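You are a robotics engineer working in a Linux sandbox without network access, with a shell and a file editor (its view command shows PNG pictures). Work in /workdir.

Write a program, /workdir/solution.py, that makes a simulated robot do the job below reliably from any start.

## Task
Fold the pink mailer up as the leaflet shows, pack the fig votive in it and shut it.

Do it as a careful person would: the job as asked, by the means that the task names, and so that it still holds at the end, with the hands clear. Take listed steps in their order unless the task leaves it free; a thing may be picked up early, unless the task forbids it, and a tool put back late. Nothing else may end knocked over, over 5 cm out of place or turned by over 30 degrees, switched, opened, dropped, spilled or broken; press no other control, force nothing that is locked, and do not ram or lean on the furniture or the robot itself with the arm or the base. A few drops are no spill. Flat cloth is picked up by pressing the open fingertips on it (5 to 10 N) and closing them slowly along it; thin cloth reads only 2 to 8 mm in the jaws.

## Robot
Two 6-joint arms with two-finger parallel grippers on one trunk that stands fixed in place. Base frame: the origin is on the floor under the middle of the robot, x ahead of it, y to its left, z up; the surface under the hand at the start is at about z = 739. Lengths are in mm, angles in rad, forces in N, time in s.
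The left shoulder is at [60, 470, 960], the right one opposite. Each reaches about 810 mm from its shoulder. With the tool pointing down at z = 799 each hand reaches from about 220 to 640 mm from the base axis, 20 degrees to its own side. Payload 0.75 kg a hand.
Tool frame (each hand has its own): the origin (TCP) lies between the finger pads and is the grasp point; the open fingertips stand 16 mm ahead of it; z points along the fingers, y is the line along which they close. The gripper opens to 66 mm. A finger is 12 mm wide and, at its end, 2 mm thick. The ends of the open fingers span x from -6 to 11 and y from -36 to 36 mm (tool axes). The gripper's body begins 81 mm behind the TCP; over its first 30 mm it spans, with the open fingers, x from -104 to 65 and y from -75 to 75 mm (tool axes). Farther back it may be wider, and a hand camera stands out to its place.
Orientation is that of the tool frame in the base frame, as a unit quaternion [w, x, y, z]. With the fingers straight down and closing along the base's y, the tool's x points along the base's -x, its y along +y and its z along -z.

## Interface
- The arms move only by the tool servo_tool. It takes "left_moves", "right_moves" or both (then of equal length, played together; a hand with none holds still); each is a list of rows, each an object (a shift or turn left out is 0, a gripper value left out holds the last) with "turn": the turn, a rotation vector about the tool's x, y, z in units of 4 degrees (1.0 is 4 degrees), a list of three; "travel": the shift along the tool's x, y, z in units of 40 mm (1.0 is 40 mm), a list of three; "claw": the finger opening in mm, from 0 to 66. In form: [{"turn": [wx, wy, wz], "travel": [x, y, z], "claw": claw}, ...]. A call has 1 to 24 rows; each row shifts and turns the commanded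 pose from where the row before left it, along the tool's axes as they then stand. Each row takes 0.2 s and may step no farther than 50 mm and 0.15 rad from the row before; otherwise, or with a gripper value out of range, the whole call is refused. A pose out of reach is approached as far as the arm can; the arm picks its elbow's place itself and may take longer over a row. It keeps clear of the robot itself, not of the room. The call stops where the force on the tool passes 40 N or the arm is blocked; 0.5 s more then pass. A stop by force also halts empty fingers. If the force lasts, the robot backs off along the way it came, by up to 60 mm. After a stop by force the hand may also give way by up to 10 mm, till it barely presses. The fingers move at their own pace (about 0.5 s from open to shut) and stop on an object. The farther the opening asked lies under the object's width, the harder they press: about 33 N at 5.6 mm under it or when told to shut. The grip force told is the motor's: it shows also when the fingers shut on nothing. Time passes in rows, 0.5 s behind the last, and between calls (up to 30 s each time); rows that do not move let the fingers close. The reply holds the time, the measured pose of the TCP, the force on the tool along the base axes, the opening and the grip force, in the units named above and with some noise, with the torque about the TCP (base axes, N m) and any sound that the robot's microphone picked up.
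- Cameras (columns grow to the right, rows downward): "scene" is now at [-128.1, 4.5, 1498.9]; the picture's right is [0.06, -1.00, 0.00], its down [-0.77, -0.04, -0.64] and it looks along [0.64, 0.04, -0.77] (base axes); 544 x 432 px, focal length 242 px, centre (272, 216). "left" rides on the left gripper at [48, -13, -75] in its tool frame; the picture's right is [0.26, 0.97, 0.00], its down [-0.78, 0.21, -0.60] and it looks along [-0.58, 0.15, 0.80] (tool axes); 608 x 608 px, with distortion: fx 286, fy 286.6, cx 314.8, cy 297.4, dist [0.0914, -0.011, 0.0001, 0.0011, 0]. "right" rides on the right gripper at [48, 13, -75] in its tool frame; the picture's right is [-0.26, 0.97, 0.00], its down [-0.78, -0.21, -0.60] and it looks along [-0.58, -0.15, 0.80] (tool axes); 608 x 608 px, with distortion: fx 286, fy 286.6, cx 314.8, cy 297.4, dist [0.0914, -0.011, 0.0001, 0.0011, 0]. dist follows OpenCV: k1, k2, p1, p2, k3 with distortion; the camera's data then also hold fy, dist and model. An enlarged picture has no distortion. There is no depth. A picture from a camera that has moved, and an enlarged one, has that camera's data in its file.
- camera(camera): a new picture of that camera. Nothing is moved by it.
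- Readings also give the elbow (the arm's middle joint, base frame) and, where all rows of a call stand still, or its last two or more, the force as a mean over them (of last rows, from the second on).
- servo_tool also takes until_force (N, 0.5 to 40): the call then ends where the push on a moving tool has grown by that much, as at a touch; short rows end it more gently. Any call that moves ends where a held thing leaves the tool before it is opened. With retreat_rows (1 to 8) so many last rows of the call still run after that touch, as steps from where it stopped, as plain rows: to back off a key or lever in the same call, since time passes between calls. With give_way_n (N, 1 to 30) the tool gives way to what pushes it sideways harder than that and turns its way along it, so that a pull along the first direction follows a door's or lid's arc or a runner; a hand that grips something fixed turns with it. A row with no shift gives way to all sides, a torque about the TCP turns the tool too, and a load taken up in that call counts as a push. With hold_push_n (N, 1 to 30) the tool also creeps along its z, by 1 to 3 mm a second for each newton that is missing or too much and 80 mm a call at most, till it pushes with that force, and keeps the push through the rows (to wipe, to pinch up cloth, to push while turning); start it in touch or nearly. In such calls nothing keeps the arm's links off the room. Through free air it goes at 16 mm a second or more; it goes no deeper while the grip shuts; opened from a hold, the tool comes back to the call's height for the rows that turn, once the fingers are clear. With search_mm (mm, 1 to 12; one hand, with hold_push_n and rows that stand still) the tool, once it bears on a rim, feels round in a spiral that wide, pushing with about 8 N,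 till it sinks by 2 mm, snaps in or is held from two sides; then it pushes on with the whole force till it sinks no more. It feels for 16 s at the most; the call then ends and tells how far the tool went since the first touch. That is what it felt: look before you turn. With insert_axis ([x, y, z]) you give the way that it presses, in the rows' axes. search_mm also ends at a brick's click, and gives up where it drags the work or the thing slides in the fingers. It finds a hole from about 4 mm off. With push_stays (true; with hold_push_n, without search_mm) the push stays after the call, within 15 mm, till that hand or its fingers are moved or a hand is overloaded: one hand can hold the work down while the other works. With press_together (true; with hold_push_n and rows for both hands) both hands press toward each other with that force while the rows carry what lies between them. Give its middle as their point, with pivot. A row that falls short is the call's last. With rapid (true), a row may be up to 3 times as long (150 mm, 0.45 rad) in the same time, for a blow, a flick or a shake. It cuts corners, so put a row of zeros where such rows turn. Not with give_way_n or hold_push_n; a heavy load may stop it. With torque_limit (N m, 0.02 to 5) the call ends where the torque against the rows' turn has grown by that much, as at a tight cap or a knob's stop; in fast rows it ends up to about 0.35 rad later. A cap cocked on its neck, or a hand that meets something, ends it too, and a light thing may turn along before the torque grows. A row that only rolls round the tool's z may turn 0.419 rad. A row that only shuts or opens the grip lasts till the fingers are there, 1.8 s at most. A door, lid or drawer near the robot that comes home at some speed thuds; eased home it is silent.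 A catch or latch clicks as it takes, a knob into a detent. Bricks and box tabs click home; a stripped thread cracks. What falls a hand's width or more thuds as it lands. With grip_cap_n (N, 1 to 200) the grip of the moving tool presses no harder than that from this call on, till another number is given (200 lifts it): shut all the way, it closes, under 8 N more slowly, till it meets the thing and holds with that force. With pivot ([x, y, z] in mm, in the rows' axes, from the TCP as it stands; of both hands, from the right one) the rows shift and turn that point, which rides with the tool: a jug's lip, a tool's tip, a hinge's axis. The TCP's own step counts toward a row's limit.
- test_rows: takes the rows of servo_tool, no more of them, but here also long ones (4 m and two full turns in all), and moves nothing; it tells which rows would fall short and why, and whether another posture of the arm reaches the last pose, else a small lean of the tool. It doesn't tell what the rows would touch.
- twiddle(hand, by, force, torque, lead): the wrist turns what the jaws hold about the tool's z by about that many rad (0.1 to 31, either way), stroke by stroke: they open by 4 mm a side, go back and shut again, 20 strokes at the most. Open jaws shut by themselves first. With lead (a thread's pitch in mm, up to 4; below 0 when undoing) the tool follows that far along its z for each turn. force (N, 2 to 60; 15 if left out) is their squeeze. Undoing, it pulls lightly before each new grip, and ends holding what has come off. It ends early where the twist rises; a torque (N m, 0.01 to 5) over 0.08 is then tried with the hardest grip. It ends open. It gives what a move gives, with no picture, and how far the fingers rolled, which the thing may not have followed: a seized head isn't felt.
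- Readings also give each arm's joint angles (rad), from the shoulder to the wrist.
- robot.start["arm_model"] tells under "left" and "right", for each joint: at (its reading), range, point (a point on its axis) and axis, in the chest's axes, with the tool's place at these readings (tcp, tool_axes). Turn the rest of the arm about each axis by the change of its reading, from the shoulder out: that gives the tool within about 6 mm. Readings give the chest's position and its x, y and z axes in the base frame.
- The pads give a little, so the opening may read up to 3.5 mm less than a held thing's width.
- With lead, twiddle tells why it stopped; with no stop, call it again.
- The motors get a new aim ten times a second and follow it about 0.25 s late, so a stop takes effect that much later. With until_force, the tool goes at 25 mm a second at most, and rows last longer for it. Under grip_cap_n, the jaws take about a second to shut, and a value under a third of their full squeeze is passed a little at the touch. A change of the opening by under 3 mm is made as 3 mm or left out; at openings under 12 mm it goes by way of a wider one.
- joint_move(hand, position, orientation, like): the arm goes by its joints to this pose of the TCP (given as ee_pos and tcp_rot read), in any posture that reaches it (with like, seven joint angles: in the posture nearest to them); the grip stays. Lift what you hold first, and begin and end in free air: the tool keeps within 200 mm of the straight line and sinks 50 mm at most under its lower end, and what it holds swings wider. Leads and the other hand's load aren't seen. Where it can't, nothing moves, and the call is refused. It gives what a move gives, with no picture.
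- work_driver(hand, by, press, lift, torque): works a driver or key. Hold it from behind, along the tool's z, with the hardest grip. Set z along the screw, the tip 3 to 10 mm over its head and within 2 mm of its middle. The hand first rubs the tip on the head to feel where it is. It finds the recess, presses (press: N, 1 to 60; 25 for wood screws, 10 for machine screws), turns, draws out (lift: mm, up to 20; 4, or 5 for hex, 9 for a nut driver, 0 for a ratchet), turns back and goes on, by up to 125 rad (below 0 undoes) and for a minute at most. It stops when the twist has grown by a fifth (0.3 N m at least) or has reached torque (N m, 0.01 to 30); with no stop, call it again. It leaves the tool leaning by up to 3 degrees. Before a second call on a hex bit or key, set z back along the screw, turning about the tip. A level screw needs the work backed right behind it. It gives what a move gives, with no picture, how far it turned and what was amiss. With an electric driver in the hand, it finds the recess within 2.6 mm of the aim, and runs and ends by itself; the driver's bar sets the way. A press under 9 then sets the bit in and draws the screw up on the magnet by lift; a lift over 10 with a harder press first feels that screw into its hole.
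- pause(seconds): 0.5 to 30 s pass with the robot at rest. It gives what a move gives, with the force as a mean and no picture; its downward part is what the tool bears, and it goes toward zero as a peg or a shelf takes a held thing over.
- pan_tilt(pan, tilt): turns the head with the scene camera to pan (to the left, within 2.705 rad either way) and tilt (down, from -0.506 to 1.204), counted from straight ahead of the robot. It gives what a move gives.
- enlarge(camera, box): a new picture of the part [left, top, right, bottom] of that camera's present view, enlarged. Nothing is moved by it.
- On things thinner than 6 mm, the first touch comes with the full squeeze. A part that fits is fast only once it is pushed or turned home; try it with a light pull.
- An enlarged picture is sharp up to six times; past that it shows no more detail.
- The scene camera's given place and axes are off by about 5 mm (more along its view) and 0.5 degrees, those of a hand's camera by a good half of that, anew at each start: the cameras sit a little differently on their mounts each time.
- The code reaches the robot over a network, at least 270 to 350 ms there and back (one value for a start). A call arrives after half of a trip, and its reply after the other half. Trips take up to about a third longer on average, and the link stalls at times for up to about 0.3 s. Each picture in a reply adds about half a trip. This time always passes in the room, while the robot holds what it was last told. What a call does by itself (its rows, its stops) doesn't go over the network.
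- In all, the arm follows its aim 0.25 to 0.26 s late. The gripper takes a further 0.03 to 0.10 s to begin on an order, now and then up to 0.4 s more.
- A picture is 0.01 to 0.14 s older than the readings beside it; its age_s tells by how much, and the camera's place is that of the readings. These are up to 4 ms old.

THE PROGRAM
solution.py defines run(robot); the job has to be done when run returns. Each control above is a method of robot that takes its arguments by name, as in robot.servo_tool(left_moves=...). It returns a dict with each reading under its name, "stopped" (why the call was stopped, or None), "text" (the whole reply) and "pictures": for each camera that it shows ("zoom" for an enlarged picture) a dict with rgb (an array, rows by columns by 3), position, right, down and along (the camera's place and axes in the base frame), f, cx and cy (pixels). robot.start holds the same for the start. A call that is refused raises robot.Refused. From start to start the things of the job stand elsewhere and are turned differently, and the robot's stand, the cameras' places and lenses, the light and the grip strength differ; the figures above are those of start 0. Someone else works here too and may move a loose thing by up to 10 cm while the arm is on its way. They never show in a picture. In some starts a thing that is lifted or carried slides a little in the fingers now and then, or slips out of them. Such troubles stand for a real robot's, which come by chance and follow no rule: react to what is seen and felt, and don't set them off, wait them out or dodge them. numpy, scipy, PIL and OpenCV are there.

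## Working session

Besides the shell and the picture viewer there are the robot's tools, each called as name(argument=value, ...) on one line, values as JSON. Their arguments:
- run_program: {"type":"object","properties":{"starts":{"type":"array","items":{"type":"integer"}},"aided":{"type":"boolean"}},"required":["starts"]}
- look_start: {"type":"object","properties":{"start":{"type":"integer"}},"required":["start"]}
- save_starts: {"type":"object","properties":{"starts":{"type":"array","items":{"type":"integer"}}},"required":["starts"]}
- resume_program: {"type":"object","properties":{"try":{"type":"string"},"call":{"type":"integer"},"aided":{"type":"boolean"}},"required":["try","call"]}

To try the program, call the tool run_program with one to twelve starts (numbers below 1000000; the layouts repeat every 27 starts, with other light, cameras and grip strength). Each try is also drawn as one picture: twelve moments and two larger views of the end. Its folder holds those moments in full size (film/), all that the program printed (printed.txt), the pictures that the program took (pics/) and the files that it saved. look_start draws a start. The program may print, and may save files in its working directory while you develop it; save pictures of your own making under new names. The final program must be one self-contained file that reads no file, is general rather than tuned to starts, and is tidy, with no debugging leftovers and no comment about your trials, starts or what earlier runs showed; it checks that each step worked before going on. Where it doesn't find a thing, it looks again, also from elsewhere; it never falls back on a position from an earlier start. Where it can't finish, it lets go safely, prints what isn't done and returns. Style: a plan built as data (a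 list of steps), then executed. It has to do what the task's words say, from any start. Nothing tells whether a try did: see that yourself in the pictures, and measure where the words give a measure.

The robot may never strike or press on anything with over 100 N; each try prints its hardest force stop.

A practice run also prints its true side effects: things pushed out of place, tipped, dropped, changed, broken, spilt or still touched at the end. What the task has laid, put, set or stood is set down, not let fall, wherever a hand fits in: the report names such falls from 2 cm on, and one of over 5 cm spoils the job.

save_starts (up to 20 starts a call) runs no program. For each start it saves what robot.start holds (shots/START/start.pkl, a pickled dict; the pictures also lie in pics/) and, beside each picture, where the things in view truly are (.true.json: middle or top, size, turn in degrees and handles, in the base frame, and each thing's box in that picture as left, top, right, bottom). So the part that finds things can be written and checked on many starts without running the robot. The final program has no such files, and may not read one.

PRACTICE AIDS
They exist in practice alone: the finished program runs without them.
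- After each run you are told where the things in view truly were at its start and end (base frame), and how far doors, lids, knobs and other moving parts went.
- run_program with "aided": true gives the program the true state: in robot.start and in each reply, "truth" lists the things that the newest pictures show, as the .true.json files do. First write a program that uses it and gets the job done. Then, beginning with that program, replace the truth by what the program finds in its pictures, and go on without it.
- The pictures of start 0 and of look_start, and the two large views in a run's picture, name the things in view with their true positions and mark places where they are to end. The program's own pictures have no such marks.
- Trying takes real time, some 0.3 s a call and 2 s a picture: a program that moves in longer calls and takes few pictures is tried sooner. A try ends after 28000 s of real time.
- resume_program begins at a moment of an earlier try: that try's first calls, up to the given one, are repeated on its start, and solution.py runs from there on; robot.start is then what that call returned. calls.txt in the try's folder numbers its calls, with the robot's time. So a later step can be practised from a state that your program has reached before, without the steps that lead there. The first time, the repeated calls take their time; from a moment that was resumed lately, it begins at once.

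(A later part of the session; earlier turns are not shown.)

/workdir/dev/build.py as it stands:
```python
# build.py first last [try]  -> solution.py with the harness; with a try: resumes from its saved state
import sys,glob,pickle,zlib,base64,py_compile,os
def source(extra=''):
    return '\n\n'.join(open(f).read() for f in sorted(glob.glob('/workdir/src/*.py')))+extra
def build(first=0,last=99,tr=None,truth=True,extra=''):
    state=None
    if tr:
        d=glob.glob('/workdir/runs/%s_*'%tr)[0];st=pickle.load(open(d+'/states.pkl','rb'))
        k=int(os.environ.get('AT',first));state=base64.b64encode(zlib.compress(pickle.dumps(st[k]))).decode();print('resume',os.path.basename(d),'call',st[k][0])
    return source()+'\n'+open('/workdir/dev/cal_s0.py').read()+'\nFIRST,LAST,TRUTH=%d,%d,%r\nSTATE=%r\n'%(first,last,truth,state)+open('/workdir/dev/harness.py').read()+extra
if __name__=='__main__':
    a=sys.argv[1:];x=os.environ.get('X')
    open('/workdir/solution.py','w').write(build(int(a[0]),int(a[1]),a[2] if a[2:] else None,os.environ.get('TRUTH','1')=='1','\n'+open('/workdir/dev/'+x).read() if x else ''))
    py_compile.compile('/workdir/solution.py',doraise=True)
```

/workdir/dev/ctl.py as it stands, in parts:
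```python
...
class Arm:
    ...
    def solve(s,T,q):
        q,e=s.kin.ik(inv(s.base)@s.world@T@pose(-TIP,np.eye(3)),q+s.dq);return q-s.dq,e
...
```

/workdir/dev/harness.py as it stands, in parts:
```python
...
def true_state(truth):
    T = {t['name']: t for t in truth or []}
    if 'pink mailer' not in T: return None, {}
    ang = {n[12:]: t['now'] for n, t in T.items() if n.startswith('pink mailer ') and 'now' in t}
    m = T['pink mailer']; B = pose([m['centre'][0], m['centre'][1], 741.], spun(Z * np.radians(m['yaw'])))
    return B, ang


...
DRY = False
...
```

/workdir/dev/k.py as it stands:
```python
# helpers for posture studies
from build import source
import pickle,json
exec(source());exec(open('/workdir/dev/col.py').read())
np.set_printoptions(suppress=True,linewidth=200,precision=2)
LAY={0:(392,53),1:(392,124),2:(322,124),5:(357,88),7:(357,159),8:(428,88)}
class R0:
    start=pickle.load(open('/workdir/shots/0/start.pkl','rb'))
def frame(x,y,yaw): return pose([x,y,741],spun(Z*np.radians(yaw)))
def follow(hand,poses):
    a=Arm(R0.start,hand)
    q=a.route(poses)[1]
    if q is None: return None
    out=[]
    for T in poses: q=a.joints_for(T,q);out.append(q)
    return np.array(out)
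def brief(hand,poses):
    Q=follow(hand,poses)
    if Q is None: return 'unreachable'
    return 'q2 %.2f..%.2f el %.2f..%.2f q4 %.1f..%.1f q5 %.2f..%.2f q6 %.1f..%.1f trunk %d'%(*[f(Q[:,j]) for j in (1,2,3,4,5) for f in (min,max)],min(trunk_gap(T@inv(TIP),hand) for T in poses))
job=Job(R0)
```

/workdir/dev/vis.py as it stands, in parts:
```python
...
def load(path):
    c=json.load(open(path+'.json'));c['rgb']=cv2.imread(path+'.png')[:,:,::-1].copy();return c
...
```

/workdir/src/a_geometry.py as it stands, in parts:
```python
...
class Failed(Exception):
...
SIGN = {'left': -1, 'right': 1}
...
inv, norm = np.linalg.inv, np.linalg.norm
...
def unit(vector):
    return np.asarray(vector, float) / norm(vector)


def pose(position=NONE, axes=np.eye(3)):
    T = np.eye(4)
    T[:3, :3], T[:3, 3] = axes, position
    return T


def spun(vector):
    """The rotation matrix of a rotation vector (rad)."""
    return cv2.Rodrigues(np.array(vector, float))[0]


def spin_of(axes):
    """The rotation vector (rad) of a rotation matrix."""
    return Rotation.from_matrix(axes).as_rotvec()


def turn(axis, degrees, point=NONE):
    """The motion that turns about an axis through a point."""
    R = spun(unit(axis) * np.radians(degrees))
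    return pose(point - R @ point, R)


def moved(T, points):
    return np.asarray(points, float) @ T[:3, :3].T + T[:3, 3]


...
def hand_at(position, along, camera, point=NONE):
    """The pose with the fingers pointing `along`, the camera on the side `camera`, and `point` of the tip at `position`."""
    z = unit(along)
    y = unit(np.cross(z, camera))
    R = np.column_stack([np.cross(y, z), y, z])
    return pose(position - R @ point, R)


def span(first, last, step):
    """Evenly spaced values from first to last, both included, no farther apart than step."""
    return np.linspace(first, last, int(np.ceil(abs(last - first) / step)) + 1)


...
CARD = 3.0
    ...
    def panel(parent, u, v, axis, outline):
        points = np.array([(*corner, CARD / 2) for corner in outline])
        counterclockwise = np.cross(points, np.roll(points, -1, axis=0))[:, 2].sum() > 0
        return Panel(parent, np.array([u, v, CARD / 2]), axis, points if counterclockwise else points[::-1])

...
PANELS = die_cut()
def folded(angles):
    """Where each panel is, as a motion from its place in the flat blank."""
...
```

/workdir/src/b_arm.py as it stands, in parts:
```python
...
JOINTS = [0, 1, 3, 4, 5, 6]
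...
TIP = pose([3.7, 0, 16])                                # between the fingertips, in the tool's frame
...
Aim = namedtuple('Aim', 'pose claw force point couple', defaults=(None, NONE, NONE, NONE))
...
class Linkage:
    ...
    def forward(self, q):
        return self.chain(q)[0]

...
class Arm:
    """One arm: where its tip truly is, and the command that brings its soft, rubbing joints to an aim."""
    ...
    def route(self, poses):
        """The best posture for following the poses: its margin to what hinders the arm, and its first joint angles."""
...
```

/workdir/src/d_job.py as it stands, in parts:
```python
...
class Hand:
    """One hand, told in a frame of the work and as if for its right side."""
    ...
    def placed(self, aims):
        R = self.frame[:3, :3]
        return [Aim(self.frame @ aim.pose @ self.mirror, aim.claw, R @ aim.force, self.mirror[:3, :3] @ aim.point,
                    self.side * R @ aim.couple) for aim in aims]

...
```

View /workdir/pics/a.png

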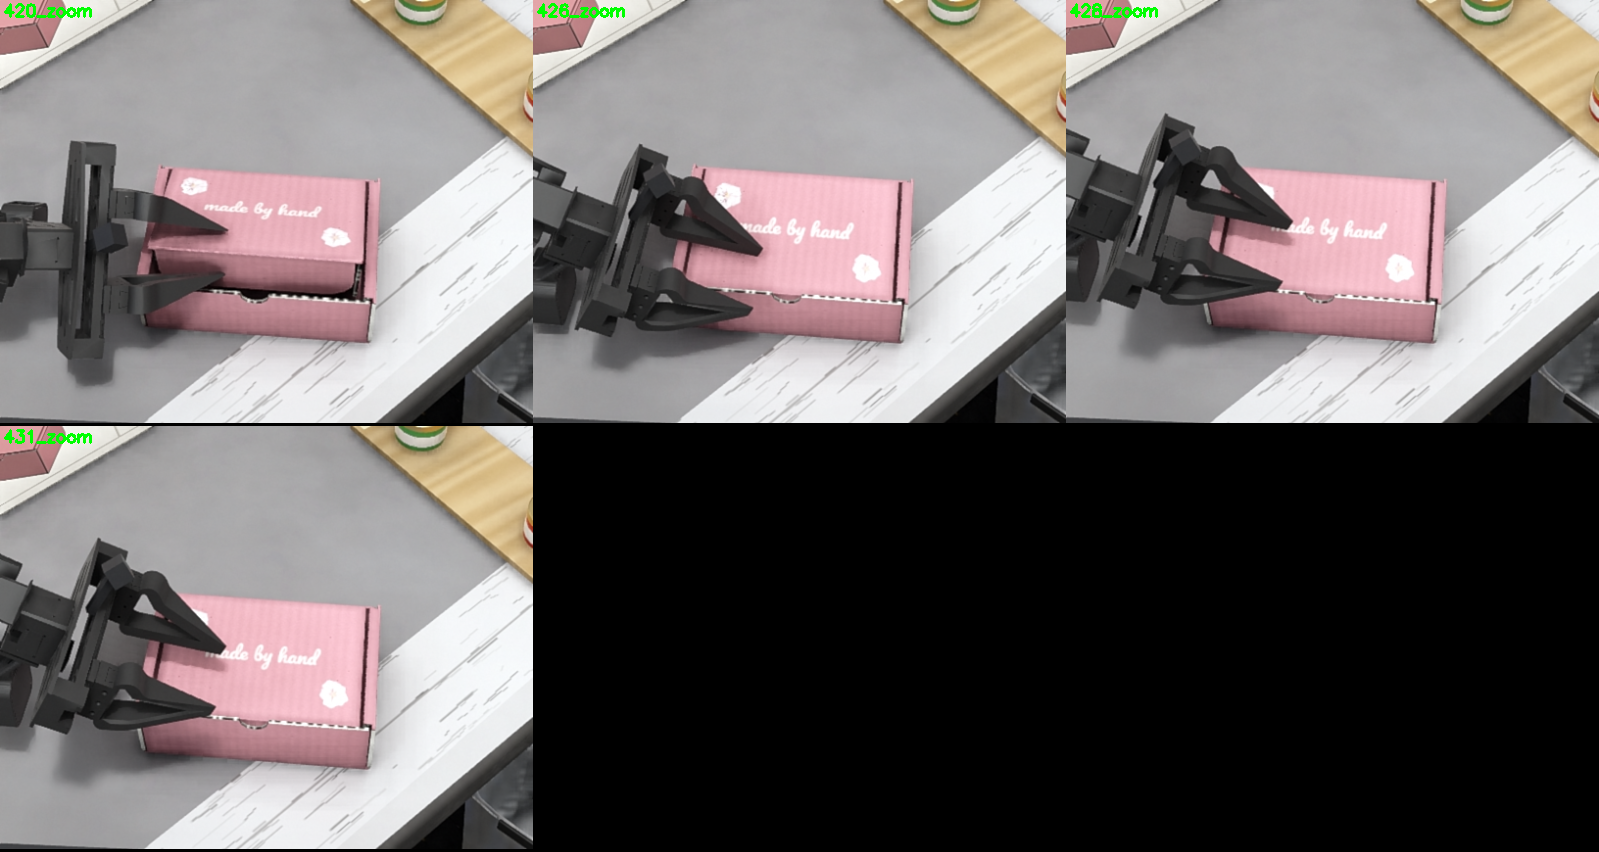

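```bash
cd /workdir/dev; for f in vis.py fit0.py cal4.py cal3.py fing.py cal_s0.py; do echo "### $f"; cat $f; done | cut -c1-420
```

```text
### vis.py
import numpy as np,cv2,json,pickle
from base import *
def load(path):
    c=json.load(open(path+'.json'));c['rgb']=cv2.imread(path+'.png')[:,:,::-1].copy();return c
def campose(c): return pose(c['position'],Rot.from_matrix(np.column_stack([c['right'],c['down'],c['along']])).as_matrix())
def proj(c,C,P):
    X=(np.asarray(P,float)-C[:3,3])@C[:3,:3]
    x,y=X[...,0]/X[...,2],X[...,1]/X[...,2]
    if c.get('dist') is not None:
        k1,k2,p1,p2,k3=c['dist'];r2=x*x+y*y;g=1+k1*r2+k2*r2**2+k3*r2**3
        x,y=x*g+2*p1*x*y+p2*(r2+2*x*x),y*g+p1*(r2+2*y*y)+2*p2*x*y
    return np.stack([c['cx']+c['f']*x,c['cy']+c.get('fy',c['f'])*y],-1)
def rect(c,C,z=3,u=(-230,230),v=(-130,290),s=3):
    uu,vv=np.meshgrid(np.arange(u[0],u[1],1/s),np.arange(v[1],v[0],-1/s))
    m=proj(c,C,np.stack([uu,vv,uu*0+z],-1)).astype(np.float32)
    return cv2.remap(c['rgb'],m[...,0],m[...,1],cv2.INTER_CUBIC)
def loadlog(d):
    L=pickle.load(open(d+'/log.pkl','rb'))
    for n,k,r in L:
        for p in r['pictures'].values(): p['rgb']=cv2.imdecode(p['png'],1)[:,:,::-1].copy()
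    return L
### fit0.py
from vis import *
from scipy.optimize import least_squares
from scipy.ndimage import map_coordinates,gaussian_filter
HALF=[(10,-115),(85,-115),(85,-114),(112,-112.5),(137,-98),(137,-63),(133.5,-59.5),None,(137,-58),(148,-58),(148,-54),(212,-51),(212,-40),None,(212,-18),(212,18),None,(212,40),(212,51),(148,54),(148,58),(137,58),None,(133.5,59.5),(137,63),(137,98),(112,112.5),(95,113.5),None,(90,119),(103,128),(127,163),(127,201),(77.5,218),(77.5,225),(73,225),(73,258),(70,268),(62,276),(52,278),(0,278)]
SLOT=[(79.8,18),(79.8,41.5),(84.2,41.5),(84.2,18),(79.8,18)]
def segs():
    S=[]
    for L in [HALF,SLOT,[(u,-v) for u,v in SLOT[::-1]]]:
        for a,b in zip(L,L[1:]):
            if a and b: S.append((a,b));S.append(((-b[0],b[1]),(-a[0],a[1])))
    return np.array(S,float)
def samples(S,step=4):
    P=[];N=[];I=[]
    for i,(a,b) in enumerate(S):
        l=np.linalg.norm(b-a)
        if l<7: continue
        d=(b-a)/l
        for t in np.linspace(2.5,l-2.5,max(2,int(l/step))):
            P.append(np.r_[a+d*t,0]);N.append([d[1],-d[0],0]);I.append(i)
    return np.array(P),np.array(N),np.array(I)
def pinkness(rgb):
    f=rgb.astype(np.float32);return (f[...,0]-f[...,1])
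def measure(c,C,P,N,w):
    f=c['rgb'].astype(np.float32);pk=c.setdefault('pk',gaussian_filter(np.log((f[...,0]+8)/(f[...,1]+8)),0.6));lum=c.setdefault('lum',f.mean(2))
    p=proj(c,C,P);t=proj(c,C,P+np.cross([0,0,1],N)*0.5)-p;n=np.stack([t[:,1],-t[:,0]],1);n/=np.linalg.norm(n,axis=1,keepdims=True)
    n*=np.sign(((proj(c,C,P+N*.5)-p)*n).sum(1))[:,None]
    s=np.arange(-w-3,w+3.01,0.5);q=p[:,None]+s[None,:,None]*n[:,None]
    H,W=lum.shape;ok=(q[...,0].min(1)>1)&(q[...,0].max(1)<W-2)&(q[...,1].min(1)>1)&(q[...,1].max(1)<H-2)&(((P-C[:3,3])@C[:3,2])>20)
    a=map_coordinates(pk,[q[...,1]-.5,q[...,0]-.5],order=1);l=map_coordinates(lum,[q[...,1]-.5,q[...,0]-.5],order=1)
    g=a[:,:-4]-a[:,4:];sg=s[2:-2];g=g[:,4:-4];sg=sg[4:-4]
    k=g.argmax(1);i=np.arange(len(k));ok&=(k>0)&(k<g.shape[1]-1);k=np.clip(k,1,g.shape[1]-2)
    g0,g1,g2=g[i,k-1],g[i,k],g[i,k+1];off=sg[k]+0.25*(g0-g2)/np.minimum(g0-2*g1+g2,-1e-6)
    ok&=(g1>0.06)&(l[i,k+12]>0.35*l[i,k])&(l[i,k]>50)&(a[i,k]>0.12)
    return p+n*off[:,None],n,ok
def step(C,x): return C@pose(x[:3],Rot.from_rotvec(x[3:]/200).as_matrix())
def fit(c,C,P,N,ws=(25,15,8,4,3,3)):
    for w in ws:
        w=w*c['f']/286
        m,n,ok=measure(c,C,P,N,w)
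        f=lambda x:((proj(c,step(C,x),P[ok])-m[ok])*n[ok]).sum(1)
        r=least_squares(f,np.zeros(6),loss='soft_l1' if w>6 else 'cauchy',f_scale=max(.5,w/8));C=step(C,r.x)
    return C,ok,r.fun
if __name__=='__main__':
    import sys
    L=loadlog(sys.argv[1]);B=truth_box(L[0][2]);P,N,I=samples(segs());P[:,2]=2.3+P[:,1]*0.0065
    last={};out=[]
    for n,k,r in L:
        last.update(r)
        if n=='camera':
            h=k['camera'];c=r['pictures'][h];C0=np.linalg.inv(B)@campose(c);C,ok,res=fit(c,C0,P,N)
            T=np.linalg.inv(B)@pose(last[h+'_ee_pos'],q2R(last[h+'_tcp_rot']));T1=C@np.linalg.inv(C0)@T
            print(h,T[:3,3].round(),'n',ok.sum(),'rms %.2f'%np.median(abs(res)),'dTCP',(T1[:3,3]-T[:3,3]).round(1),'dR box',np.degrees(Rot.from_matrix(T1[:3,:3]@T[:3,:3].T).as_rotvec()).round(1),'tool',np.degrees(Rot.from_matrix(T[:3,:3].T@T1[:3,:3]).as_rotvec()).round(1),np.round(last[h+'_joint angles'],1)[[0,1,3,4,5,6]])
            out.append((c,C,h));D=C@np.linalg.inv(C0)
        if n=='enlarge':
            c=r['pictures']['zoom'];out.append((c,D@np.linalg.inv(B)@campose(c),'zoom'))
    pickle.dump(out,open('views.pkl','wb'))
### cal4.py
from fit0 import *
from armlib import Kin
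np.set_printoptions(linewidth=200,suppress=True)
V,B,st=pickle.load(open('calviews.pkl','rb'));Bi=np.linalg.inv(B)
MM={'left':np.array([[0.2564,-0.7758,-0.5765,48.16+1.54],[0.9666,0.2057,0.1531,-12.83-3.25],[-0.0002,-0.5965,0.8026,-74.36-1.49],[0,0,0,1]]),
'right':np.array([[-0.2562,-0.7756,-0.5769,48.22+.43],[0.9666,-0.2056,-0.1529,12.71-4.37],[0,-0.5968,0.8024,-73.84+1.22],[0,0,0,1]])}
out={}
for h in V:
    K=Kin(st,h);M=MM[h];M[:3,:3]=Rot.from_matrix(M[:3,:3]).as_matrix()
    for v in V[h]:
        i=np.arange(len(v['P']))%3==0
        for k in 'Pmn': v[k]=v[k][i]
        v['P'][:,2]=3;v['q']=K.ik(v['T'],v['q'])[0]
    def un(x): return np.radians(x[:6]),pose(x[6:9],Rot.from_rotvec(np.radians(x[9:12])).as_matrix()),M@pose([0,0,0],Rot.from_rotvec(np.radians(x[12:15])).as_matrix())
    def f(x):
        dq,E,m=un(x);E=B@E@Bi
        return np.concatenate([((proj(v['c'],Bi@E@K.fk(v['q']+dq)@m,v['P'])-v['m'])*v['n']).sum(1) for v in V[h]]+[x[:6]/3,x[6:9]/5,x[9:12],x[12:]/.3])
    r=least_squares(f,np.zeros(15),loss='soft_l1',max_nfev=12);print(h,'cost %.0f med %.2f'%(r.cost,np.median(abs(r.fun))),r.x.round(2).tolist())
    dq,E,m=un(r.x);out[h]=(dq.tolist(),(B@E@Bi).tolist(),m.tolist())
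open('cal_s0.py','w').write('CAL='+repr(out)+'\n')
### cal3.py
from fit0 import *
from armlib import Kin
np.set_printoptions(linewidth=200,suppress=True)
V,B,st=pickle.load(open('calviews.pkl','rb'));Bi=np.linalg.inv(B)
for h in V:
    K=Kin(st,h);M=np.mean([np.linalg.inv(v['T'])@v['C0'] for v in V[h]],0);M[:3,:3]=Rot.from_matrix(M[:3,:3]).as_matrix()
    for v in V[h]:
        T,v['A'],v['Pj']=K.chain(v['q']);i=np.arange(len(v['P']))%3==0
        for k in 'Pmn': v[k]=v[k][i]
    for src in ['C0','T','q']:
      for mode in ['','lens','scale','lens scale']:
        if src!='C0' and mode!='lens scale': continue
        def f(x):
            out=[]
            for v in V[h]:
                T=pose(x[12:15],Rot.from_rotvec(np.radians(x[15:18])).as_matrix())
                Rs=Rot.from_rotvec(v['A']*np.radians(x[:6])[:,None]).as_matrix()
                for R,p in zip(Rs,v['Pj']): T=T@pose(p-R@p,R)
                C0=v['C0'] if src=='C0' else v['T']@M if src=='T' else K.fk(v['q'])@M
                c=dict(v['c']);P=v['P']
                if 'lens' in mode: c['f']*=1+x[18]/100;c['fy']*=1+x[19]/100;c['cx']+=x[20];c['cy']+=x[21];c['dist']=c['dist']+np.array([x[22]/100,0,0,0,0])
                if 'scale' in mode: P=P*[1+x[23]/100,1+x[24]/100,1]
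                out.append(((proj(c,Bi@step(T@C0,x[6:12]),P)-v['m'])*v['n']).sum(1))
            return np.concatenate(out+[x[:6]/3,x[6:12]/3,x[12:15]/5,x[15:18],x[18:]/3])
        r=least_squares(f,np.zeros(25),loss='soft_l1',max_nfev=12);print(h,src,mode,'cost %.0f med %.2f'%(r.cost,np.median(abs(r.fun))),r.x.round(2).tolist())
### fing.py
from vis import *
from scipy.optimize import least_squares
from scipy.ndimage import map_coordinates,gaussian_filter
np.set_printoptions(linewidth=200,suppress=True)
D=[];M={}
for h in ['left','right']:
    ms=[]
    for s in range(27):
        st=pickle.load(open(f'/workdir/shots/{s}/start.pkl','rb'));c=st['pictures'][h]
        m=np.linalg.inv(pose(st[h+'_ee_pos'],q2R(st[h+'_tcp_rot'])))@campose(c);ms.append(m)
        D.append((h,s,c,st[h+'_finger_gap'],m))
    ms=np.array(ms);print(h,ms[:,:3,3].mean(0).round(2),ms[:,:3,3].std(0).round(2),ms[:,:3,:3].mean(0).round(4).tolist(),ms[:,:3,:3].std(0).max())
    M[h]=pose(ms[:,:3,3].mean(0),Rot.from_matrix(ms[:,:3,:3]).mean().as_matrix())
c=D[0][2]
def back(px,C,z):
    r=least_squares(lambda x:proj(c,C,np.r_[x,z])-px,[0,0]);return r.x.round(1)
for px in [(222,210),(221,241),(411,260),(400,281)]: print(px,back(px,M['left'],16))
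for px in [(403,210),(404,241),(216,260),(227,281)]: print(px,back(px,M['right'],16))
# edge lines: slope
def line(xt,yt,sx,sy,sg,g): 
    t=np.linspace(1.5,30,20);return np.stack([xt+sx*t,sg*(g/2+yt+sy*t),16-t],1)
def model(p,g):
    P=[];N=[]
    for sg in (-1,1):
        P.append(line(p[0],p[1],p[2],p[3],sg,g));N.append([[1,sg*.5,0.4]]*20)     # outer +x edge
        P.append(line(p[4],p[5],p[6],p[7],sg,g));N.append([[-1,-sg,0.4]]*20)    # inner -x edge
        x=np.linspace(p[4]+1,p[0]-1,10);P.append(np.stack([x,x*0+sg*(g/2+p[5]),x*0+16],1));N.append([[0,-sg,1]]*10)
    return np.vstack(P),np.vstack(N).astype(float)
def meas(c,C,P,N,w):
    lum=gaussian_filter(c['rgb'].astype(np.float32).mean(2),0.6)
    p=proj(c,C,P);t=np.gradient(p,axis=0)
    for i in (19,39,49,69,89): t[i]=t[i-1];t[i+1]=t[i+2]
    n=np.stack([t[:,1],-t[:,0]],1);n/=np.linalg.norm(n,axis=1,keepdims=True);n*=np.sign(((proj(c,C,P+N)-p)*n).sum(1))[:,None]
    s=np.arange(-w-1,w+1.01,.5);q=p[:,None]+s[None,:,None]*n[:,None];a=map_coordinates(lum,[q[...,1]-.5,q[...,0]-.5],order=1)
    g=a[:,4:]-a[:,:-4];g=g*(a[:,:-4]<90);k=np.clip(g.argmax(1),1,g.shape[1]-2);i=np.arange(len(k));g0,g1,g2=g[i,k-1],g[i,k],g[i,k+1]
    off=s[2:-2][k]+np.clip(.25*(g0-g2)/np.minimum(g0-2*g1+g2,-1e-6),-.5,.5)
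    return p+n*off[:,None],n,g1>25
def st(C,x): return pose(x[:3],np.eye(3))@C@pose([0,0,0],Rot.from_rotvec(np.radians(x[3:])).as_matrix())

p=np.array([8.7,2,0.42,0.36,-1.3,0,-0.41,0.08]);X=np.zeros((len(D),6));free=[0,2,4,5,6,7]
def mk(z):
    q=p.copy();q[free]=z;return q
for w in [20,12,6,4,3,3]:
    O=[]
    for i,(h,s,c,g,m) in enumerate(D):
        P,N=model(p,g);mm,n,ok=meas(c,st(M[h],X[i]),P,N,w);O.append((mm,n,ok))
        X[i,:3]=least_squares(lambda x:np.r_[((proj(c,st(M[h],np.r_[x,0,0,0]),P)-mm)*n).sum(1)*ok,x[:3]/2],X[i,:3],loss='cauchy',f_scale=max(.5,w/6)).x
    mu=np.median(X,0);X0=X-mu*[1,0,1,0,0,0]
    def f(z): return np.concatenate([((proj(c,st(M[h],X0[i]),model(mk(z),g)[0])-O[i][0])*O[i][1]).sum(1)*O[i][2] for i,(h,s,c,g,m) in enumerate(D)])
    r=least_squares(f,p[free],loss='cauchy',f_scale=max(.5,w/6));p=mk(r.x);X=X0
    print(w,p.round(3),np.median(abs(r.fun[r.fun!=0])).round(2),X[:27,:3].mean(0).round(2),X[27:,:3].mean(0).round(2),X[:,:3].std(0).round(2))
print(X[0].round(2),X[27].round(2),M)
print(X[:27,:3].round(1).T)
### cal_s0.py
CAL={'left': ([-0.007336884817461941, 0.0018316334811939606, 0.004498390970369577, 0.0009698183976034356, 0.03626832273972154, -0.03449174125425551], [[0.9999397030234517, 0.010236630661289034, 0.003975136485142922, 0.6355271339690489], [-0.010266335935919446, 0.9999189799368859, 0.007525683253234373, -4.076424993017163], [-0.0038977767793968005, -0.007566039563835351, 0.9999637805348234, 4.420622565597796], [0.0, 0.
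```

```bash
cd /workdir; cat > src/c_sight.py <<'E'
# ---------------------------------------------------------------- seeing the mailer

Slab = namedtuple('Slab', 'normals levels pink points tangents')
# Points on the visible edges: their panels, their places and directions in the flat blank, and the side that is pink.
Edges = namedtuple('Edges', 'panels points tangents sides')


def slab(name):
    """A panel as a solid: its bounding planes, which of them are printed pink, and points along its edges."""
    outline = PANELS[name].outline
    creases = [panel for other, panel in PANELS.items() if panel.parent and name in (other, panel.parent)]
    normals, levels, pink, points, tangents = [Z, -Z], [CARD, 0], [True, True], [], []
    for a, b in zip(outline, np.roll(outline, -1, axis=0)):
        along = unit(b - a)
        normals.append(np.cross(along, Z))
        levels.append(a @ normals[-1])
        pink.append(any(norm(np.cross([a - crease.point, b - crease.point], crease.axis)) < 0.1 for crease in creases))
        for distance in np.arange(2, norm(b - a) - 1.5, 4):
            points += [a + distance * along + face * CARD / 2 * Z for face in (-1, 1)]
            tangents += [along, along]
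    return Slab(*map(np.array, (normals, levels, pink, points, tangents)))


SLABS = {name: slab(name) for name in PANELS}


def cast(places, eye, targets):
    """For the rays from the eye through the targets: the part of the way at which they meet the card, and if it is pink."""
    nearest, pink = np.full(len(targets), np.inf), np.zeros(len(targets), bool)
    for name, T in places.items():
        normals = SLABS[name].normals @ T[:3, :3].T
        pace = (targets - eye) @ normals.T + 1e-9
        meets = (SLABS[name].levels + normals @ (T[:3, 3] - eye)) / pace
        entries = np.where(pace < 0, meets, 0)
        hit = entries.max(1) < np.minimum(np.where(pace > 0, meets, np.inf).min(1), nearest)
        nearest[hit], pink[hit] = entries[hit].max(1), SLABS[name].pink[entries[hit].argmax(1)]
    return nearest, pink


def adjust(misses, x, doubt, scale):
    """A step of least squares that heeds no misses far over `scale`; x is known to be near zero within `doubt`."""
    miss = misses(x)
    J = np.column_stack([(misses(x + 0.01 * change) - miss) / 0.01 for change in np.diag(doubt)])
    step = np.zeros(len(x))
    for wider in (4, 3, 2, 1.5, 1, 1, 1):
        weighted = J.T / (1 + ((miss + J @ step) / (wider * scale)) ** 2) / (2 * scale) ** 2
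        step = np.linalg.solve(weighted @ J + np.eye(len(x)), -weighted @ miss - x / doubt)
    return x + step * doubt


def shifted(x):
    """The pose of a shift and a rotation vector in degrees."""
    return pose(x[:3], spun(np.radians(x[3:6])))


class View:
    """A picture without distortion, and the pose of its camera."""

    def __init__(self, picture, correction=np.eye(4)):
        axes = np.column_stack([picture[axis] for axis in ('right', 'down', 'along')])
        self.camera = correction @ pose(picture['position'], spun(spin_of(axes)))
        self.focal = np.array([picture['f'], picture.get('fy') or picture['f']])
        self.centre = np.array([picture['cx'], picture['cy']]) - 0.5
        rgb = np.float32(picture['rgb'])
        if picture.get('dist') is not None:
            rgb = cv2.undistort(rgb, np.vstack([np.c_[np.diag(self.focal), self.centre], Z]), np.array(picture['dist']))
        self.rgb = cv2.GaussianBlur(rgb, (0, 0), 0.7)
        red, green, blue = self.rgb.transpose(2, 0, 1)
        light = np.percentile(green, 80)
        tint = 0.7 * red + 0.3 * blue - green
        self.pink = np.clip(tint / (0.3 * np.maximum(green, 0.4 * light)), -0.1, 1)
        dark = np.uint8((red < 0.5 * light) & (self.pink < 0.4))
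        self.hidden = np.float32(cv2.dilate(cv2.morphologyEx(dark, cv2.MORPH_OPEN, np.ones((6, 6))), np.ones((7, 7))))

    def pixels(self, points, camera=None):
        seen = moved(inv(self.camera if camera is None else camera), points)
        return self.centre + self.focal * seen[..., :2] / np.maximum(seen[..., 2:], 1)

    def on_level(self, pixels, z):
        """The points at height z that the pixels show."""
        rays = np.insert((pixels - self.centre) / self.focal, 2, 1, axis=-1) @ self.camera[:3, :3].T
        return self.camera[:3, 3] + rays * (z - self.camera[2, 3]) / rays[..., 2:]

    def edges(self, box, angles, panels=PANELS):
        """The edges of these panels at which the picture ought to go from pink to another colour."""
        places, eye = {name: box @ T for name, T in folded(angles).items()}, self.camera[:3, 3]
        every = Edges(np.array([name for name in panels for _ in SLABS[name].points]),
                      *[np.vstack([SLABS[name][part] for name in panels]) for part in (3, 4)], None)
        points = located(every.panels, every.points, places)
        aside = np.cross(points - eye, located(every.panels, every.points + every.tangents, places) - points)
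        aside *= (1.2 * norm(points - eye, axis=1) / self.focal[0] / norm(aside, axis=1))[:, None]
        free = (1 - cast(places, eye, points)[0]) * norm(points - eye, axis=1) < 1
        sides = 1 * cast(places, eye, points + aside)[1] - cast(places, eye, points - aside)[1]
        kept = free & (sides != 0)
        toward_pink = (self.pixels(points + aside) - self.pixels(points))[kept] * sides[kept, None]
        return Edges(*[part[kept] for part in every[:3]], toward_pink / norm(toward_pink, axis=1)[:, None])

    def steps(self, pixels, sides, width=1.5):
        """How strongly the picture turns pink toward `sides` at the pixels; NaN where the robot hides them."""
        pink, plain = (sample(self.pink, pixels + way * width * sides) for way in (1, -1))
        return np.where(sample(self.hidden, pixels) < 0.5, pink - plain, np.nan)


def located(panels, points, places):
    """Where points of the flat blank's panels are."""
    result = np.empty_like(points)
    for name in set(panels):
        result[panels == name] = moved(places[name], points[panels == name])
    return result


def sample(image, pixels):
    return map_coordinates(image, [pixels[..., 1], pixels[..., 0]], order=1, cval=np.nan)
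E
python3 - <<'E'
import pickle,glob
for d in sorted(glob.glob('/workdir/runs/*_start*')):
    try: L=pickle.load(open(d+'/log.pkl','rb'))
    except Exception as e: continue
    print(d[-10:],len(L),{n:sum(1 for x in L if x[0]==n) for n in('enlarge','camera')},end='; ')
E
python3 - <<'E'
import json,glob,pickle
import numpy as np
for s in range(27):
    T={t['name']:t for t in json.load(open(f'/workdir/shots/{s}/pics/000_scene.true.json'))['things']}
    st=pickle.load(open(f'/workdir/shots/{s}/start.pkl','rb'));c=st['pictures']['scene']
    print(s,T.get('pink mailer',{}).get('centre'),st['head pan, tilt'],np.round(c['position']),round(c['f']),np.round(st['chest position']),np.round(st['right_ee_pos']),np.round(st['left_ee_pos']))
E
```

```text
005_start0 38 {'enlarge': 7, 'camera': 7}; 006_start0 57 {'enlarge': 9, 'camera': 23}; 007_start0 1 {'enlarge': 0, 'camera': 0}; 008_start0 78 {'enlarge': 0, 'camera': 0}; 009_start0 141 {'enlarge': 0, 'camera': 68}; 010_start0 5 {'enlarge': 0, 'camera': 0}; 011_start0 42 {'enlarge': 7, 'camera': 2}; 012_start0 75 {'enlarge': 2, 'camera': 1}; 013_start0 35 {'enlarge': 1, 'camera': 4}; 014_start0 34 {'enlarge': 0, 'camera': 1}; 015_start0 33 {'enlarge': 0, 'camera': 1}; 016_start0 32 {'enlarge': 0, 'camera': 1}; 017_start0 42 {'enlarge': 0, 'camera': 2}; 018_start0 40 {'enlarge': 0, 'camera': 2}; 019_start0 43 {'enlarge': 0, 'camera': 2}; 020_start0 20 {'enlarge': 0, 'camera': 0}; 021_start0 42 {'enlarge': 0, 'camera': 0}; 022_start0 52 {'enlarge': 0, 'camera': 0}; 023_start0 262 {'enlarge': 0, 'camera': 0}; 024_start0 84 {'enlarge': 1, 'camera': 1}; 025_start0 76 {'enlarge': 1, 'camera': 1}; 026_start0 68 {'enlarge': 0, 'camera': 0}; 027_start0 23 {'enlarge': 0, 'camera': 0}; 028_start0 15 {'enlarge': 0, 'camera': 0}; 029_start0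 57 {'enlarge': 1, 'camera': 0}; 030_start0 22 {'enlarge': 0, 'camera': 0}; 031_start0 26 {'enlarge': 0, 'camera': 0}; 032_start0 55 {'enlarge': 0, 'camera': 0}; 033_start0 97 {'enlarge': 0, 'camera': 0}; 034_start0 32 {'enlarge': 1, 'camera': 0}; 035_start0 21 {'enlarge': 0, 'camera': 0}; 036_start0 92 {'enlarge': 7, 'camera': 0}; 037_start0 1 {'enlarge': 0, 'camera': 0}; 038_start0 33 {'enlarge': 1, 'camera': 0}; 039_start0 37 {'enlarge': 5, 'camera': 0}; 040_start0 93 {'enlarge': 10, 'camera': 0}; 041_start0 16 {'enlarge': 0, 'camera': 5}; 042_start0 57 {'enlarge': 10, 'camera': 0}; 043_start0 20 {'enlarge': 0, 'camera': 5}; 044_start0 27 {'enlarge': 1, 'camera': 2}; 045_start0 13 {'enlarge': 0, 'camera': 1}; 046_start0 33 {'enlarge': 0, 'camera': 0}; 047_start0 40 {'enlarge': 1, 'camera': 0}; 048_start0 23 {'enlarge': 0, 'camera': 0}; 049_start0 14 {'enlarge': 0, 'camera': 2}; 050_start0 70 {'enlarge': 6, 'camera': 0}; 051_start0 71 {'enlarge': 5, 'camera': 0}; 052_start0 73 {'enlarge': 5, 'camera': 0}; 053_start0 26 {'enlarge': 5, 'camera': 0}; 054_start0 21 {'enlarge': 1, 'camera': 0}; 055_start0 26 {'enlarge': 2, 'camera': 0}; 056_start0 42 {'enlarge': 8, 'camera': 0}; 057_start0 24 {'enlarge': 5, 'camera': 0}; 0 [392.0, 53.0, 742.0] [0.058, 0.878] [-128.    4. 1499.] 242 [  0.   0. 960.] [ 333. -120. 1026.] [ 376.  182. 1008.]
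1 [392.0, 124.0, 742.0] [0.408, 0.894] [-135.   31. 1498.] 214 [ -0.   0. 960.] [ 362. -670.  999.] [ 313.  167. 1076.]
2 [322.0, 124.0, 742.0] [0.007, 1.031] [-138.    0. 1488.] 205 [ -0.   0. 960.] [ 286.  -50. 1044.] [362. 209. 978.]
3 [392.0, 124.0, 742.0] [0.166, 1.089] [-142.   11. 1484.] 220 [ -0.  -0. 960.] [ 332. -124. 1018.] [ 316.  160. 1047.]
4 [392.0, 53.0, 742.0] [0.033, 1.082] [-141.    2. 1484.] 218 [  0.  -0. 960.] [ 381. -173.  985.] [328. 134. 992.]
5 [357.0, 88.0, 742.0] [0.066, 0.951] [-133.    5. 1493.] 232 [ -0.   0. 960.] [ 344. -697. 1036.] [421. 218. 982.]
6 [322.0, 124.0, 742.0] [0.377, 1.138] [-149.   23. 1481.] 211 [ -0.  -0. 960.] [ 286.  -52. 1074.] [477. 332. 992.]
7 [357.0, 159.0, 742.0] [0.075, 0.77] [-123.    6. 1508.] 263 [  0.   0. 960.] [ 384. -637. 1060.] [ 342.  240. 1078.]
8 [428.0, 88.0, 742.0] [0.319, 0.86] [-131.   25. 1500.] 234 [ -0.  -0. 960.] [ 347. -690.  969.] [ 353.  226. 1064.]
9 [357.0, 88.0, 742.0] [-0.166, 1.018] [-137.  -12. 1489.] 261 [ -0.  -0. 960.] [ 352. -686. 1023.] [ 372.  191. 1010.]
10 [392.0, 53.0, 742.0] [0.258, 1.119] [-146.   16. 1482.] 207 [ -0.  -0. 960.] [ 332. -712. 1046.] [ 268.  112. 1079.]
11 [357.0, 159.0, 742.0] [0.045, 0.979] [-134.    3. 1491.] 258 [  0.   0. 960.] [ 290.  -11. 1049.] [ 351.  228. 1056.]
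12 [428.0, 88.0, 742.0] [0.183, 0.841] [-127.   15. 1502.] 271 [ -0.  -0. 960.] [ 330. -129. 1028.] [356. 220. 997.]
13 [357.0, 88.0, 742.0] [-0.195, 1.042] [-140.  -13. 1487.] 262 [  0.   0. 960.] [343. -86. 990.] [ 324.  143. 1038.]
14 [392.0, 53.0, 742.0] [0.15, 0.934] [-132.   11. 1495.] 232 [  0.  -0. 960.] [ 371. -192. 1016.] [ 329.  133. 1029.]
15 [428.0, 88.0, 742.0] [-0.246, 0.909] [-132.  -19. 1497.] 212 [  0.  -0. 960.] [ 384. -164.  974.] [ 320.  153. 1047.]
16 [357.0, 88.0, 742.0] [0.291, 0.888] [-132.   23. 1498.] 275 [ -0.  -0. 960.] [ 335. -114. 1052.] [ 317.  159. 1068.]
17 [392.0, 53.0, 742.0] [0.075, 0.958] [-133.    6. 1493.] 221 [ -0.   0. 960.] [ 331. -711. 1000.] [ 330.  129. 1043.]
18 [392.0, 53.0, 742.0] [0.262, 1.035] [-140.   18. 1487.] 265 [ -0.  -0. 960.] [ 332. -712. 1032.] [ 333.  122. 1034.]
19 [392.0, 53.0, 742.0] [-0.03, 0.81] [-124.   -3. 1504.] 246 [ -0.   0. 960.] [ 336. -112. 1036.] [ 316.  159. 1076.]
20 [392.0, 53.0, 742.0] [0.15, 0.998] [-136.   11. 1490.] 236 [ -0.  -0. 960.] [ 387. -158.  985.] [430. 239. 981.]
21 [392.0, 53.0, 742.0] [-0.133, 0.752] [-122.  -11. 1509.] 260 [ -0.   0. 960.] [ 330. -711.  989.] [333. 122. 999.]
22 [392.0, 53.0, 742.0] [-0.192, 0.97] [-135.  -14. 1492.] 282 [ -0.  -0. 960.] [ 331. -711. 1000.] [ 313.  165. 1078.]
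23 [392.0, 53.0, 742.0] [0.093, 0.927] [-131.    7. 1495.] 280 [  0.   0. 960.] [ 326. -139. 1051.] [ 329.  131. 1056.]
24 [392.0, 53.0, 742.0] [-0.049, 0.951] [-132.   -4. 1493.] 258 [  0.   0. 960.] [ 318. -157. 1053.] [ 328.  136. 1028.]
25 [392.0, 53.0, 742.0] [-0.099, 1.007] [-136.   -7. 1489.] 265 [  0.  -0. 960.] [ 332. -712. 1048.] [ 328.  133. 1054.]
26 [392.0, 53.0, 742.0] [-0.232, 0.763] [-124.  -20. 1508.] 242 [ -0.  -0. 960.] [ 331. -711. 1004.] [ 335.  114. 1039.]
```

```bash
cd /workdir; cat >> src/c_sight.py <<'E'


def edge_places(edges, box, angles):
    return moved(box, located(edges.panels, edges.points, folded(angles)))


def match(view, box, angles, window, panels=PANELS):
    """The edges that ought to show, the pixels within `window` at which they show best, and how strongly they do."""
    edges = view.edges(box, angles, panels)
    pixels, offsets = view.pixels(edge_places(edges, box, angles)), np.arange(-window, window + 0.1, 0.5)
    steps = view.steps(pixels[:, None] + offsets[:, None] * edges.sides[:, None], edges.sides[:, None])
    merit = np.nan_to_num(steps) * (1 - 0.4 * (offsets / window) ** 2)
    best, rows = merit[:, 1:-1].argmax(1) + 1, np.arange(len(pixels))
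    before, peak, after = (np.nan_to_num(steps[rows, best + k]) for k in (-1, 0, 1))
    offset = offsets[best] + np.clip(0.25 * (before - after) / np.minimum(before - 2 * peak + after, -1e-6), -0.5, 0.5)
    return edges, pixels + offset[:, None] * edges.sides, np.where(np.isnan(steps[:, len(offsets) // 2]), np.nan, peak)


def found_edges(view, box, angles, window):
    edges, pixels, steps = match(view, box, angles, window)
    return Edges(*[part[steps > 0.25] for part in edges]), pixels[steps > 0.25]


def evidence(steps):
    """What edges tell for a pose: each counts for it where it shows and against it where it does not."""
    return np.nansum(np.clip(steps, 0, 0.5) - 0.2, axis=-1)


def search_place(view, box, angles, reach, twist):
    """The box's place on the table, within `reach` mm and `twist` degrees, at which most of its edges show."""
    scale = view.focal[0] / norm(box[:3, 3] - view.camera[:3, 3])
    pace = max(reach / 14, 2 / scale)
    shifts = np.array([(x, y, 0) for x in span(-reach, reach, pace) for y in span(-reach, reach, pace)])
    blurred = copy.copy(view)
    blurred.pink, results = cv2.GaussianBlur(view.pink, (0, 0), 0.4 * pace * scale), []
    for yaw in span(-twist, twist, 0.4 * pace):
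        turned = box @ turn(Z, yaw)
        edges = view.edges(turned, angles)
        edges = Edges(*[part[::len(edges.panels) // 250 + 1] for part in edges])
        pixels = view.pixels(edge_places(edges, turned, angles) + shifts[:, None])
        merits = np.nansum(np.clip(blurred.steps(pixels, edges.sides, 0.7 * pace * scale), -0.3, 0.6), axis=1)
        results.append((merits.max() / len(edges.panels), pose(shifts[merits.argmax()]) @ turned))
    return max(results, key=lambda result: result[0])[1]


def search_crease(view, box, angles, panel, choices):
    """The angle of a crease at which the edges of its panel, and of what hangs on that, show best."""
    hanging = [panel]
    for name in PANELS:
        hanging += [name] * (PANELS[name].parent in hanging)
    return max(choices, key=lambda angle: evidence(match(view, box, {**angles, panel: angle}, 2.5, hanging)[2]))


def fit_mailer(view, box, angles, doubt, loose, windows=(8, 5, 3, 2)):
    """The pose and the angles that fit the edges best; `doubt` and `loose` tell how far off they may be."""
    def state(x):
        return box @ shifted(x), {**angles, **{name: angles[name] + change for name, change in zip(loose, x[6:])}}

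    x = np.zeros(6 + len(loose))
    for window in windows:
        edges, pixels = found_edges(view, *state(x), window)
        x = adjust(lambda x: ((view.pixels(edge_places(edges, *state(x))) - pixels) * edges.sides).sum(1),
                   x, np.r_[doubt, list(loose.values())], 0.3 + window / 8)
    return state(x)


def share_seen(view, box, angles, panels=PANELS):
    """How many of the panels' edge points lie in sight, and the share of them that show."""
    steps = match(view, box, angles, 2, panels)[2]
    count = np.isfinite(steps).sum()
    return count, (steps > 0.25).sum() / max(count, 1)
E
cat > dev/v.py <<'E'
# vision test helpers
from build import build
import glob,pickle,time
exec(build(0,0,None,True));DRY=True
np.set_printoptions(suppress=True,linewidth=200,precision=2)
def load(tr,sub=''):
    d=glob.glob('/workdir/runs/%s_*'%tr)[0];L=pickle.load(open(d+'/log.pkl','rb'));last={};out=[]
    for i,(n,k,r) in enumerate(L):
        last.update(r)
        if n in('enlarge','camera'):
            p=dict(list(r['pictures'].values())[0]);p['rgb']=cv2.imdecode(p['png'],1)[:,:,::-1].copy()
            out.append(dict(i=i,n=n,k=k,pic=p,read=dict(last),truth=r.get('truth') or last.get('truth')))
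    return L,out
def overlay(view,box,angles,z=2,win=2):
    im=cv2.resize(np.uint8(view.rgb[:,:,::-1]),None,fx=z,fy=z,interpolation=cv2.INTER_CUBIC)
    e,px,st=match(view,box,angles,win);P=view.pixels(edge_places(e,box,angles))
    for p,s in zip(P,st):
        c=(255,128,0) if np.isnan(s) else (0,200,0) if s>.25 else (0,0,255)
        if abs(p).max()<3000: cv2.circle(im,tuple(int(x) for x in ((p+.5)*z-.5)*16),18,c,-1,cv2.LINE_AA,4)
    return im
def tile(ims,cols,path='/workdir/pics/a.png',w=None):
    H=max(i.shape[0] for i in ims);W=max(i.shape[1] for i in ims)
    ims=[cv2.copyMakeBorder(i,0,H-i.shape[0],0,W-i.shape[1],0) for i in ims]
    while len(ims)%cols: ims.append(ims[0]*0)
    im=np.vstack([np.hstack(ims[i:i+cols]) for i in range(0,len(ims),cols)])
    if w: im=cv2.resize(im,None,fx=w/im.shape[1],fy=w/im.shape[1],interpolation=cv2.INTER_AREA)
    cv2.imwrite(path,im)
E
cd dev; python3 - <<'E'
from v import *
for tr in ('005','006','011','036'):
    L,P=load(tr)
    for p in P:
        if p['n']=='enlarge' and p['k']['camera']=='scene':
            B,a=true_state(p['truth']);print(tr,p['i'],p['k']['box'],p['pic']['rgb'].shape,round(p['pic']['f']),np.round(p['pic']['position']),B is not None and B[:3,3],{k:v for k,v in a.items() if abs(v)>1})
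E
```

```text
011 15 [211, 187, 315, 271] (432, 544, 3) 1247 [-129.    4. 1499.] [391.  55. 741.] {}
011 22 [211, 187, 315, 271] (432, 544, 3) 1247 [-128.    4. 1499.] [391.  55. 741.] {}
011 24 [211, 187, 315, 271] (432, 544, 3) 1247 [-128.    4. 1499.] [391.  55. 741.] {}
011 28 [211, 187, 315, 271] (432, 544, 3) 1247 [-128.    4. 1499.] [391.  55. 741.] {}
011 32 [211, 187, 315, 271] (432, 544, 3) 1247 [-128.    4. 1499.] [391.  55. 741.] {}
011 37 [211, 187, 315, 271] (432, 544, 3) 1247 [-128.    4. 1499.] [391.  55. 741.] {}
011 40 [211, 187, 315, 271] (432, 544, 3) 1247 [-128.    4. 1499.] [391.  56. 741.] {}
036 36 [205, 180, 320, 272] (432, 544, 3) 1139 [-128.    4. 1499.] [396.  57. 741.] {'front wall': 57.0}
036 52 [205, 179, 319, 271] (432, 544, 3) 1139 [-128.    4. 1499.] [396.  57. 741.] {'front wall': 84.5, 'left front ear': -1.1, 'right front ear': -1.1}
036 65 [210, 179, 324, 270] (432, 544, 3) 1151 [-128.    5. 1499.] [394.  64. 741.] {'front wall': 54.2, 'right front ear': -1.1, 'left front ear': -1.1}
036 70 [210, 179, 324, 270] (432, 544, 3) 1151 [-128.    5. 1499.] [394.  62. 741.] {'front wall': 53.3, 'right front ear': -1.1, 'left front ear': -1.1}
036 83 [210, 179, 324, 270] (432, 544, 3) 1151 [-128.    4. 1499.] [423.  68. 741.] {'front wall': 72.3, 'right front ear': -1.2, 'left front ear': -1.1, 'right back ear': 1.3}
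036 88 [210, 179, 324, 270] (432, 544, 3) 1151 [-128.    4. 1499.] [400.  57. 741.] {'front wall': 88.7, 'right front ear': 3.3, 'right outer wall': 1.9, 'right back ear': 1.8, 'right lid wing': 1.4, 'left wall top': 1.2}
036 91 [210, 179, 324, 270] (432, 544, 3) 1151 [-128.    4. 1499.] [400.  57. 741.] {'front wall': 84.5, 'right front ear': 3.3, 'right back ear': 1.3, 'right lid wing': 1.4}
```

```bash
cd /workdir/dev; cat > selcal.py <<'E'
from k import *
def watching(bearing,tilt,roll,distance=215):
    T=turn(Z,bearing)@turn(V,tilt)@turn(Z,roll-bearing)@hand_at(distance*Z,-Z,-U)
    return T@turn(V,10)
cands=[(b,t,r) for t,bs in ((0,[0]),(22,range(-180,180,45)),(45,range(-180,180,45))) for b in bs for r in range(-180,180,45)]
Mt=pose([48.2,12.7,-73.8])
def par(arm,q,x): return shiftp(x[6:12])@arm.links.forward(q+np.radians(x[:6]))
def shiftp(x): return pose([400,0,741])@pose(x[:3],spun(np.radians(x[3:6])))@pose([-400,0,-741])
D=np.r_[[1,1,1,2,3,3],[5,5,5,1,1,1],[3,3,3,.3,.3,.3]]
def jac(arm,q,tip=False):
    f=lambda x:par(arm,q,x)@(TIP if tip else Mt@pose(x[12:15],spun(np.radians(x[15:]))))
    T0=f(np.zeros(18));return np.array([np.r_[(T-T0)[:3,3],np.degrees(spin_of(T[:3,:3]@T0[:3,:3].T))]/.01 for T in [f(d*.01) for d in np.diag(D)]]).T
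res={}
for h in SIGN:
    arm=Arm(R0.start,h);ok={}
    for c in cands:
        ms=[]
        for x,y in ((392,53),(322,124),(357,159),(428,88)):
            B=frame(x,y,-45);H=Hand(job.rig,h,pose(moved(B,[0,40,0])+[0,-30*SIGN[h],0],spun(Z*-np.pi/2)))
            m,q=arm.route([H.placed([Aim(watching(*c))])[0].pose]);ms.append(m)
            if m<.15: break
            if x==392: q0=q
        else: ok[c]=q0
    res[h]=ok;print(h,len(ok))
pickle.dump(res,open('calc.pkl','wb'))
both=[c for c in res['left'] if c in res['right']];print(len(both))
J={h:{c:jac(Arm(R0.start,h),res[h][c])/np.array([.5,.5,.5,.2,.2,.2])[:,None] for c in both} for h in SIGN}
work={h:[] for h in SIGN}
for tr in('036','039','040','042','047','050','052','056'):
    import glob
    for n,k,r in pickle.load(open(glob.glob('/workdir/runs/%s_*'%tr)[0]+'/log.pkl','rb')):
        for h in SIGN:
            if h+'_moves' in k and r[h+'_ee_pos'][2]<930: work[h].append(np.array(r[h+'_joint angles'])[JOINTS])
W={h:np.vstack([jac(Arm(R0.start,h),q,True)[:3] for q in work[h][::4]]) for h in SIGN}
def cost(S): return np.mean([np.sqrt(3*np.mean(np.einsum('ij,jk,ik->i',W[h],inv(np.eye(18)+sum(J[h][c].T@J[h][c] for c in S)),W[h]))) for h in SIGN])
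S=[]
for i in range(10):
    S.append(min([c for c in both if c not in S],key=lambda c:cost(S+[c])));print(S[-1],round(cost(S),2),res['left'][S[-1]],res['right'][S[-1]])
E
time python3 selcal.py
```

```text
left 65
right 24
18
(-45, 22, 90) 7.93 [0.71 0.12 1.8  0.17 0.98 0.6 ] [0.96 0.52 1.2  0.09 1.15 0.91]
(0, 45, 45) 3.74 [0.09 0.37 1.91 1.01 1.2  0.26] [0.47 0.49 1.71 1.13 0.98 0.51]
(-90, 45, 0) 2.13 [ 1.39  0.15  2.17  2.01 -0.81  0.57] [ 1.45  0.58  1.45  2.22 -1.    0.29]
(-45, 45, 90) 1.56 [ 0.65 -0.17  2.48  0.84  0.28 -0.15] [ 1.03  0.18  2.04 -0.11  0.25  1.07]
(0, 45, -180) 1.17 [ 0.23  0.21  1.95  0.75  0.96 -1.77] [ 0.6   0.4   1.66  0.69  0.83 -1.38]
(0, 45, -90) 1.05 [ 0.18  0.15  2.17 -2.01 -0.81 -0.57] [ 0.6   0.32  1.91 -2.   -0.55 -0.23]
(0, 22, 45) 0.95 [0.42 0.3  1.63 0.56 1.18 0.97] [0.71 0.59 1.14 0.5  1.2  1.33]
(-45, 22, -135) 0.89 [ 0.9   0.05  1.93 -0.3   0.82 -1.26] [ 1.11  0.49  1.28 -0.33  1.08 -1.1 ]
(-45, 45, 135) 0.84 [ 0.78 -0.17  2.45  0.01  0.26 -0.01] [ 1.1   0.21  1.96 -0.45  0.42  0.67]
(0, 45, -45) 0.81 [0.11 0.23 2.15 1.23 0.95 1.65] [0.54 0.36 1.93 1.37 0.67 1.87]
real	0m13.572s
user	0m13.734s
sys	0m0.036s
```

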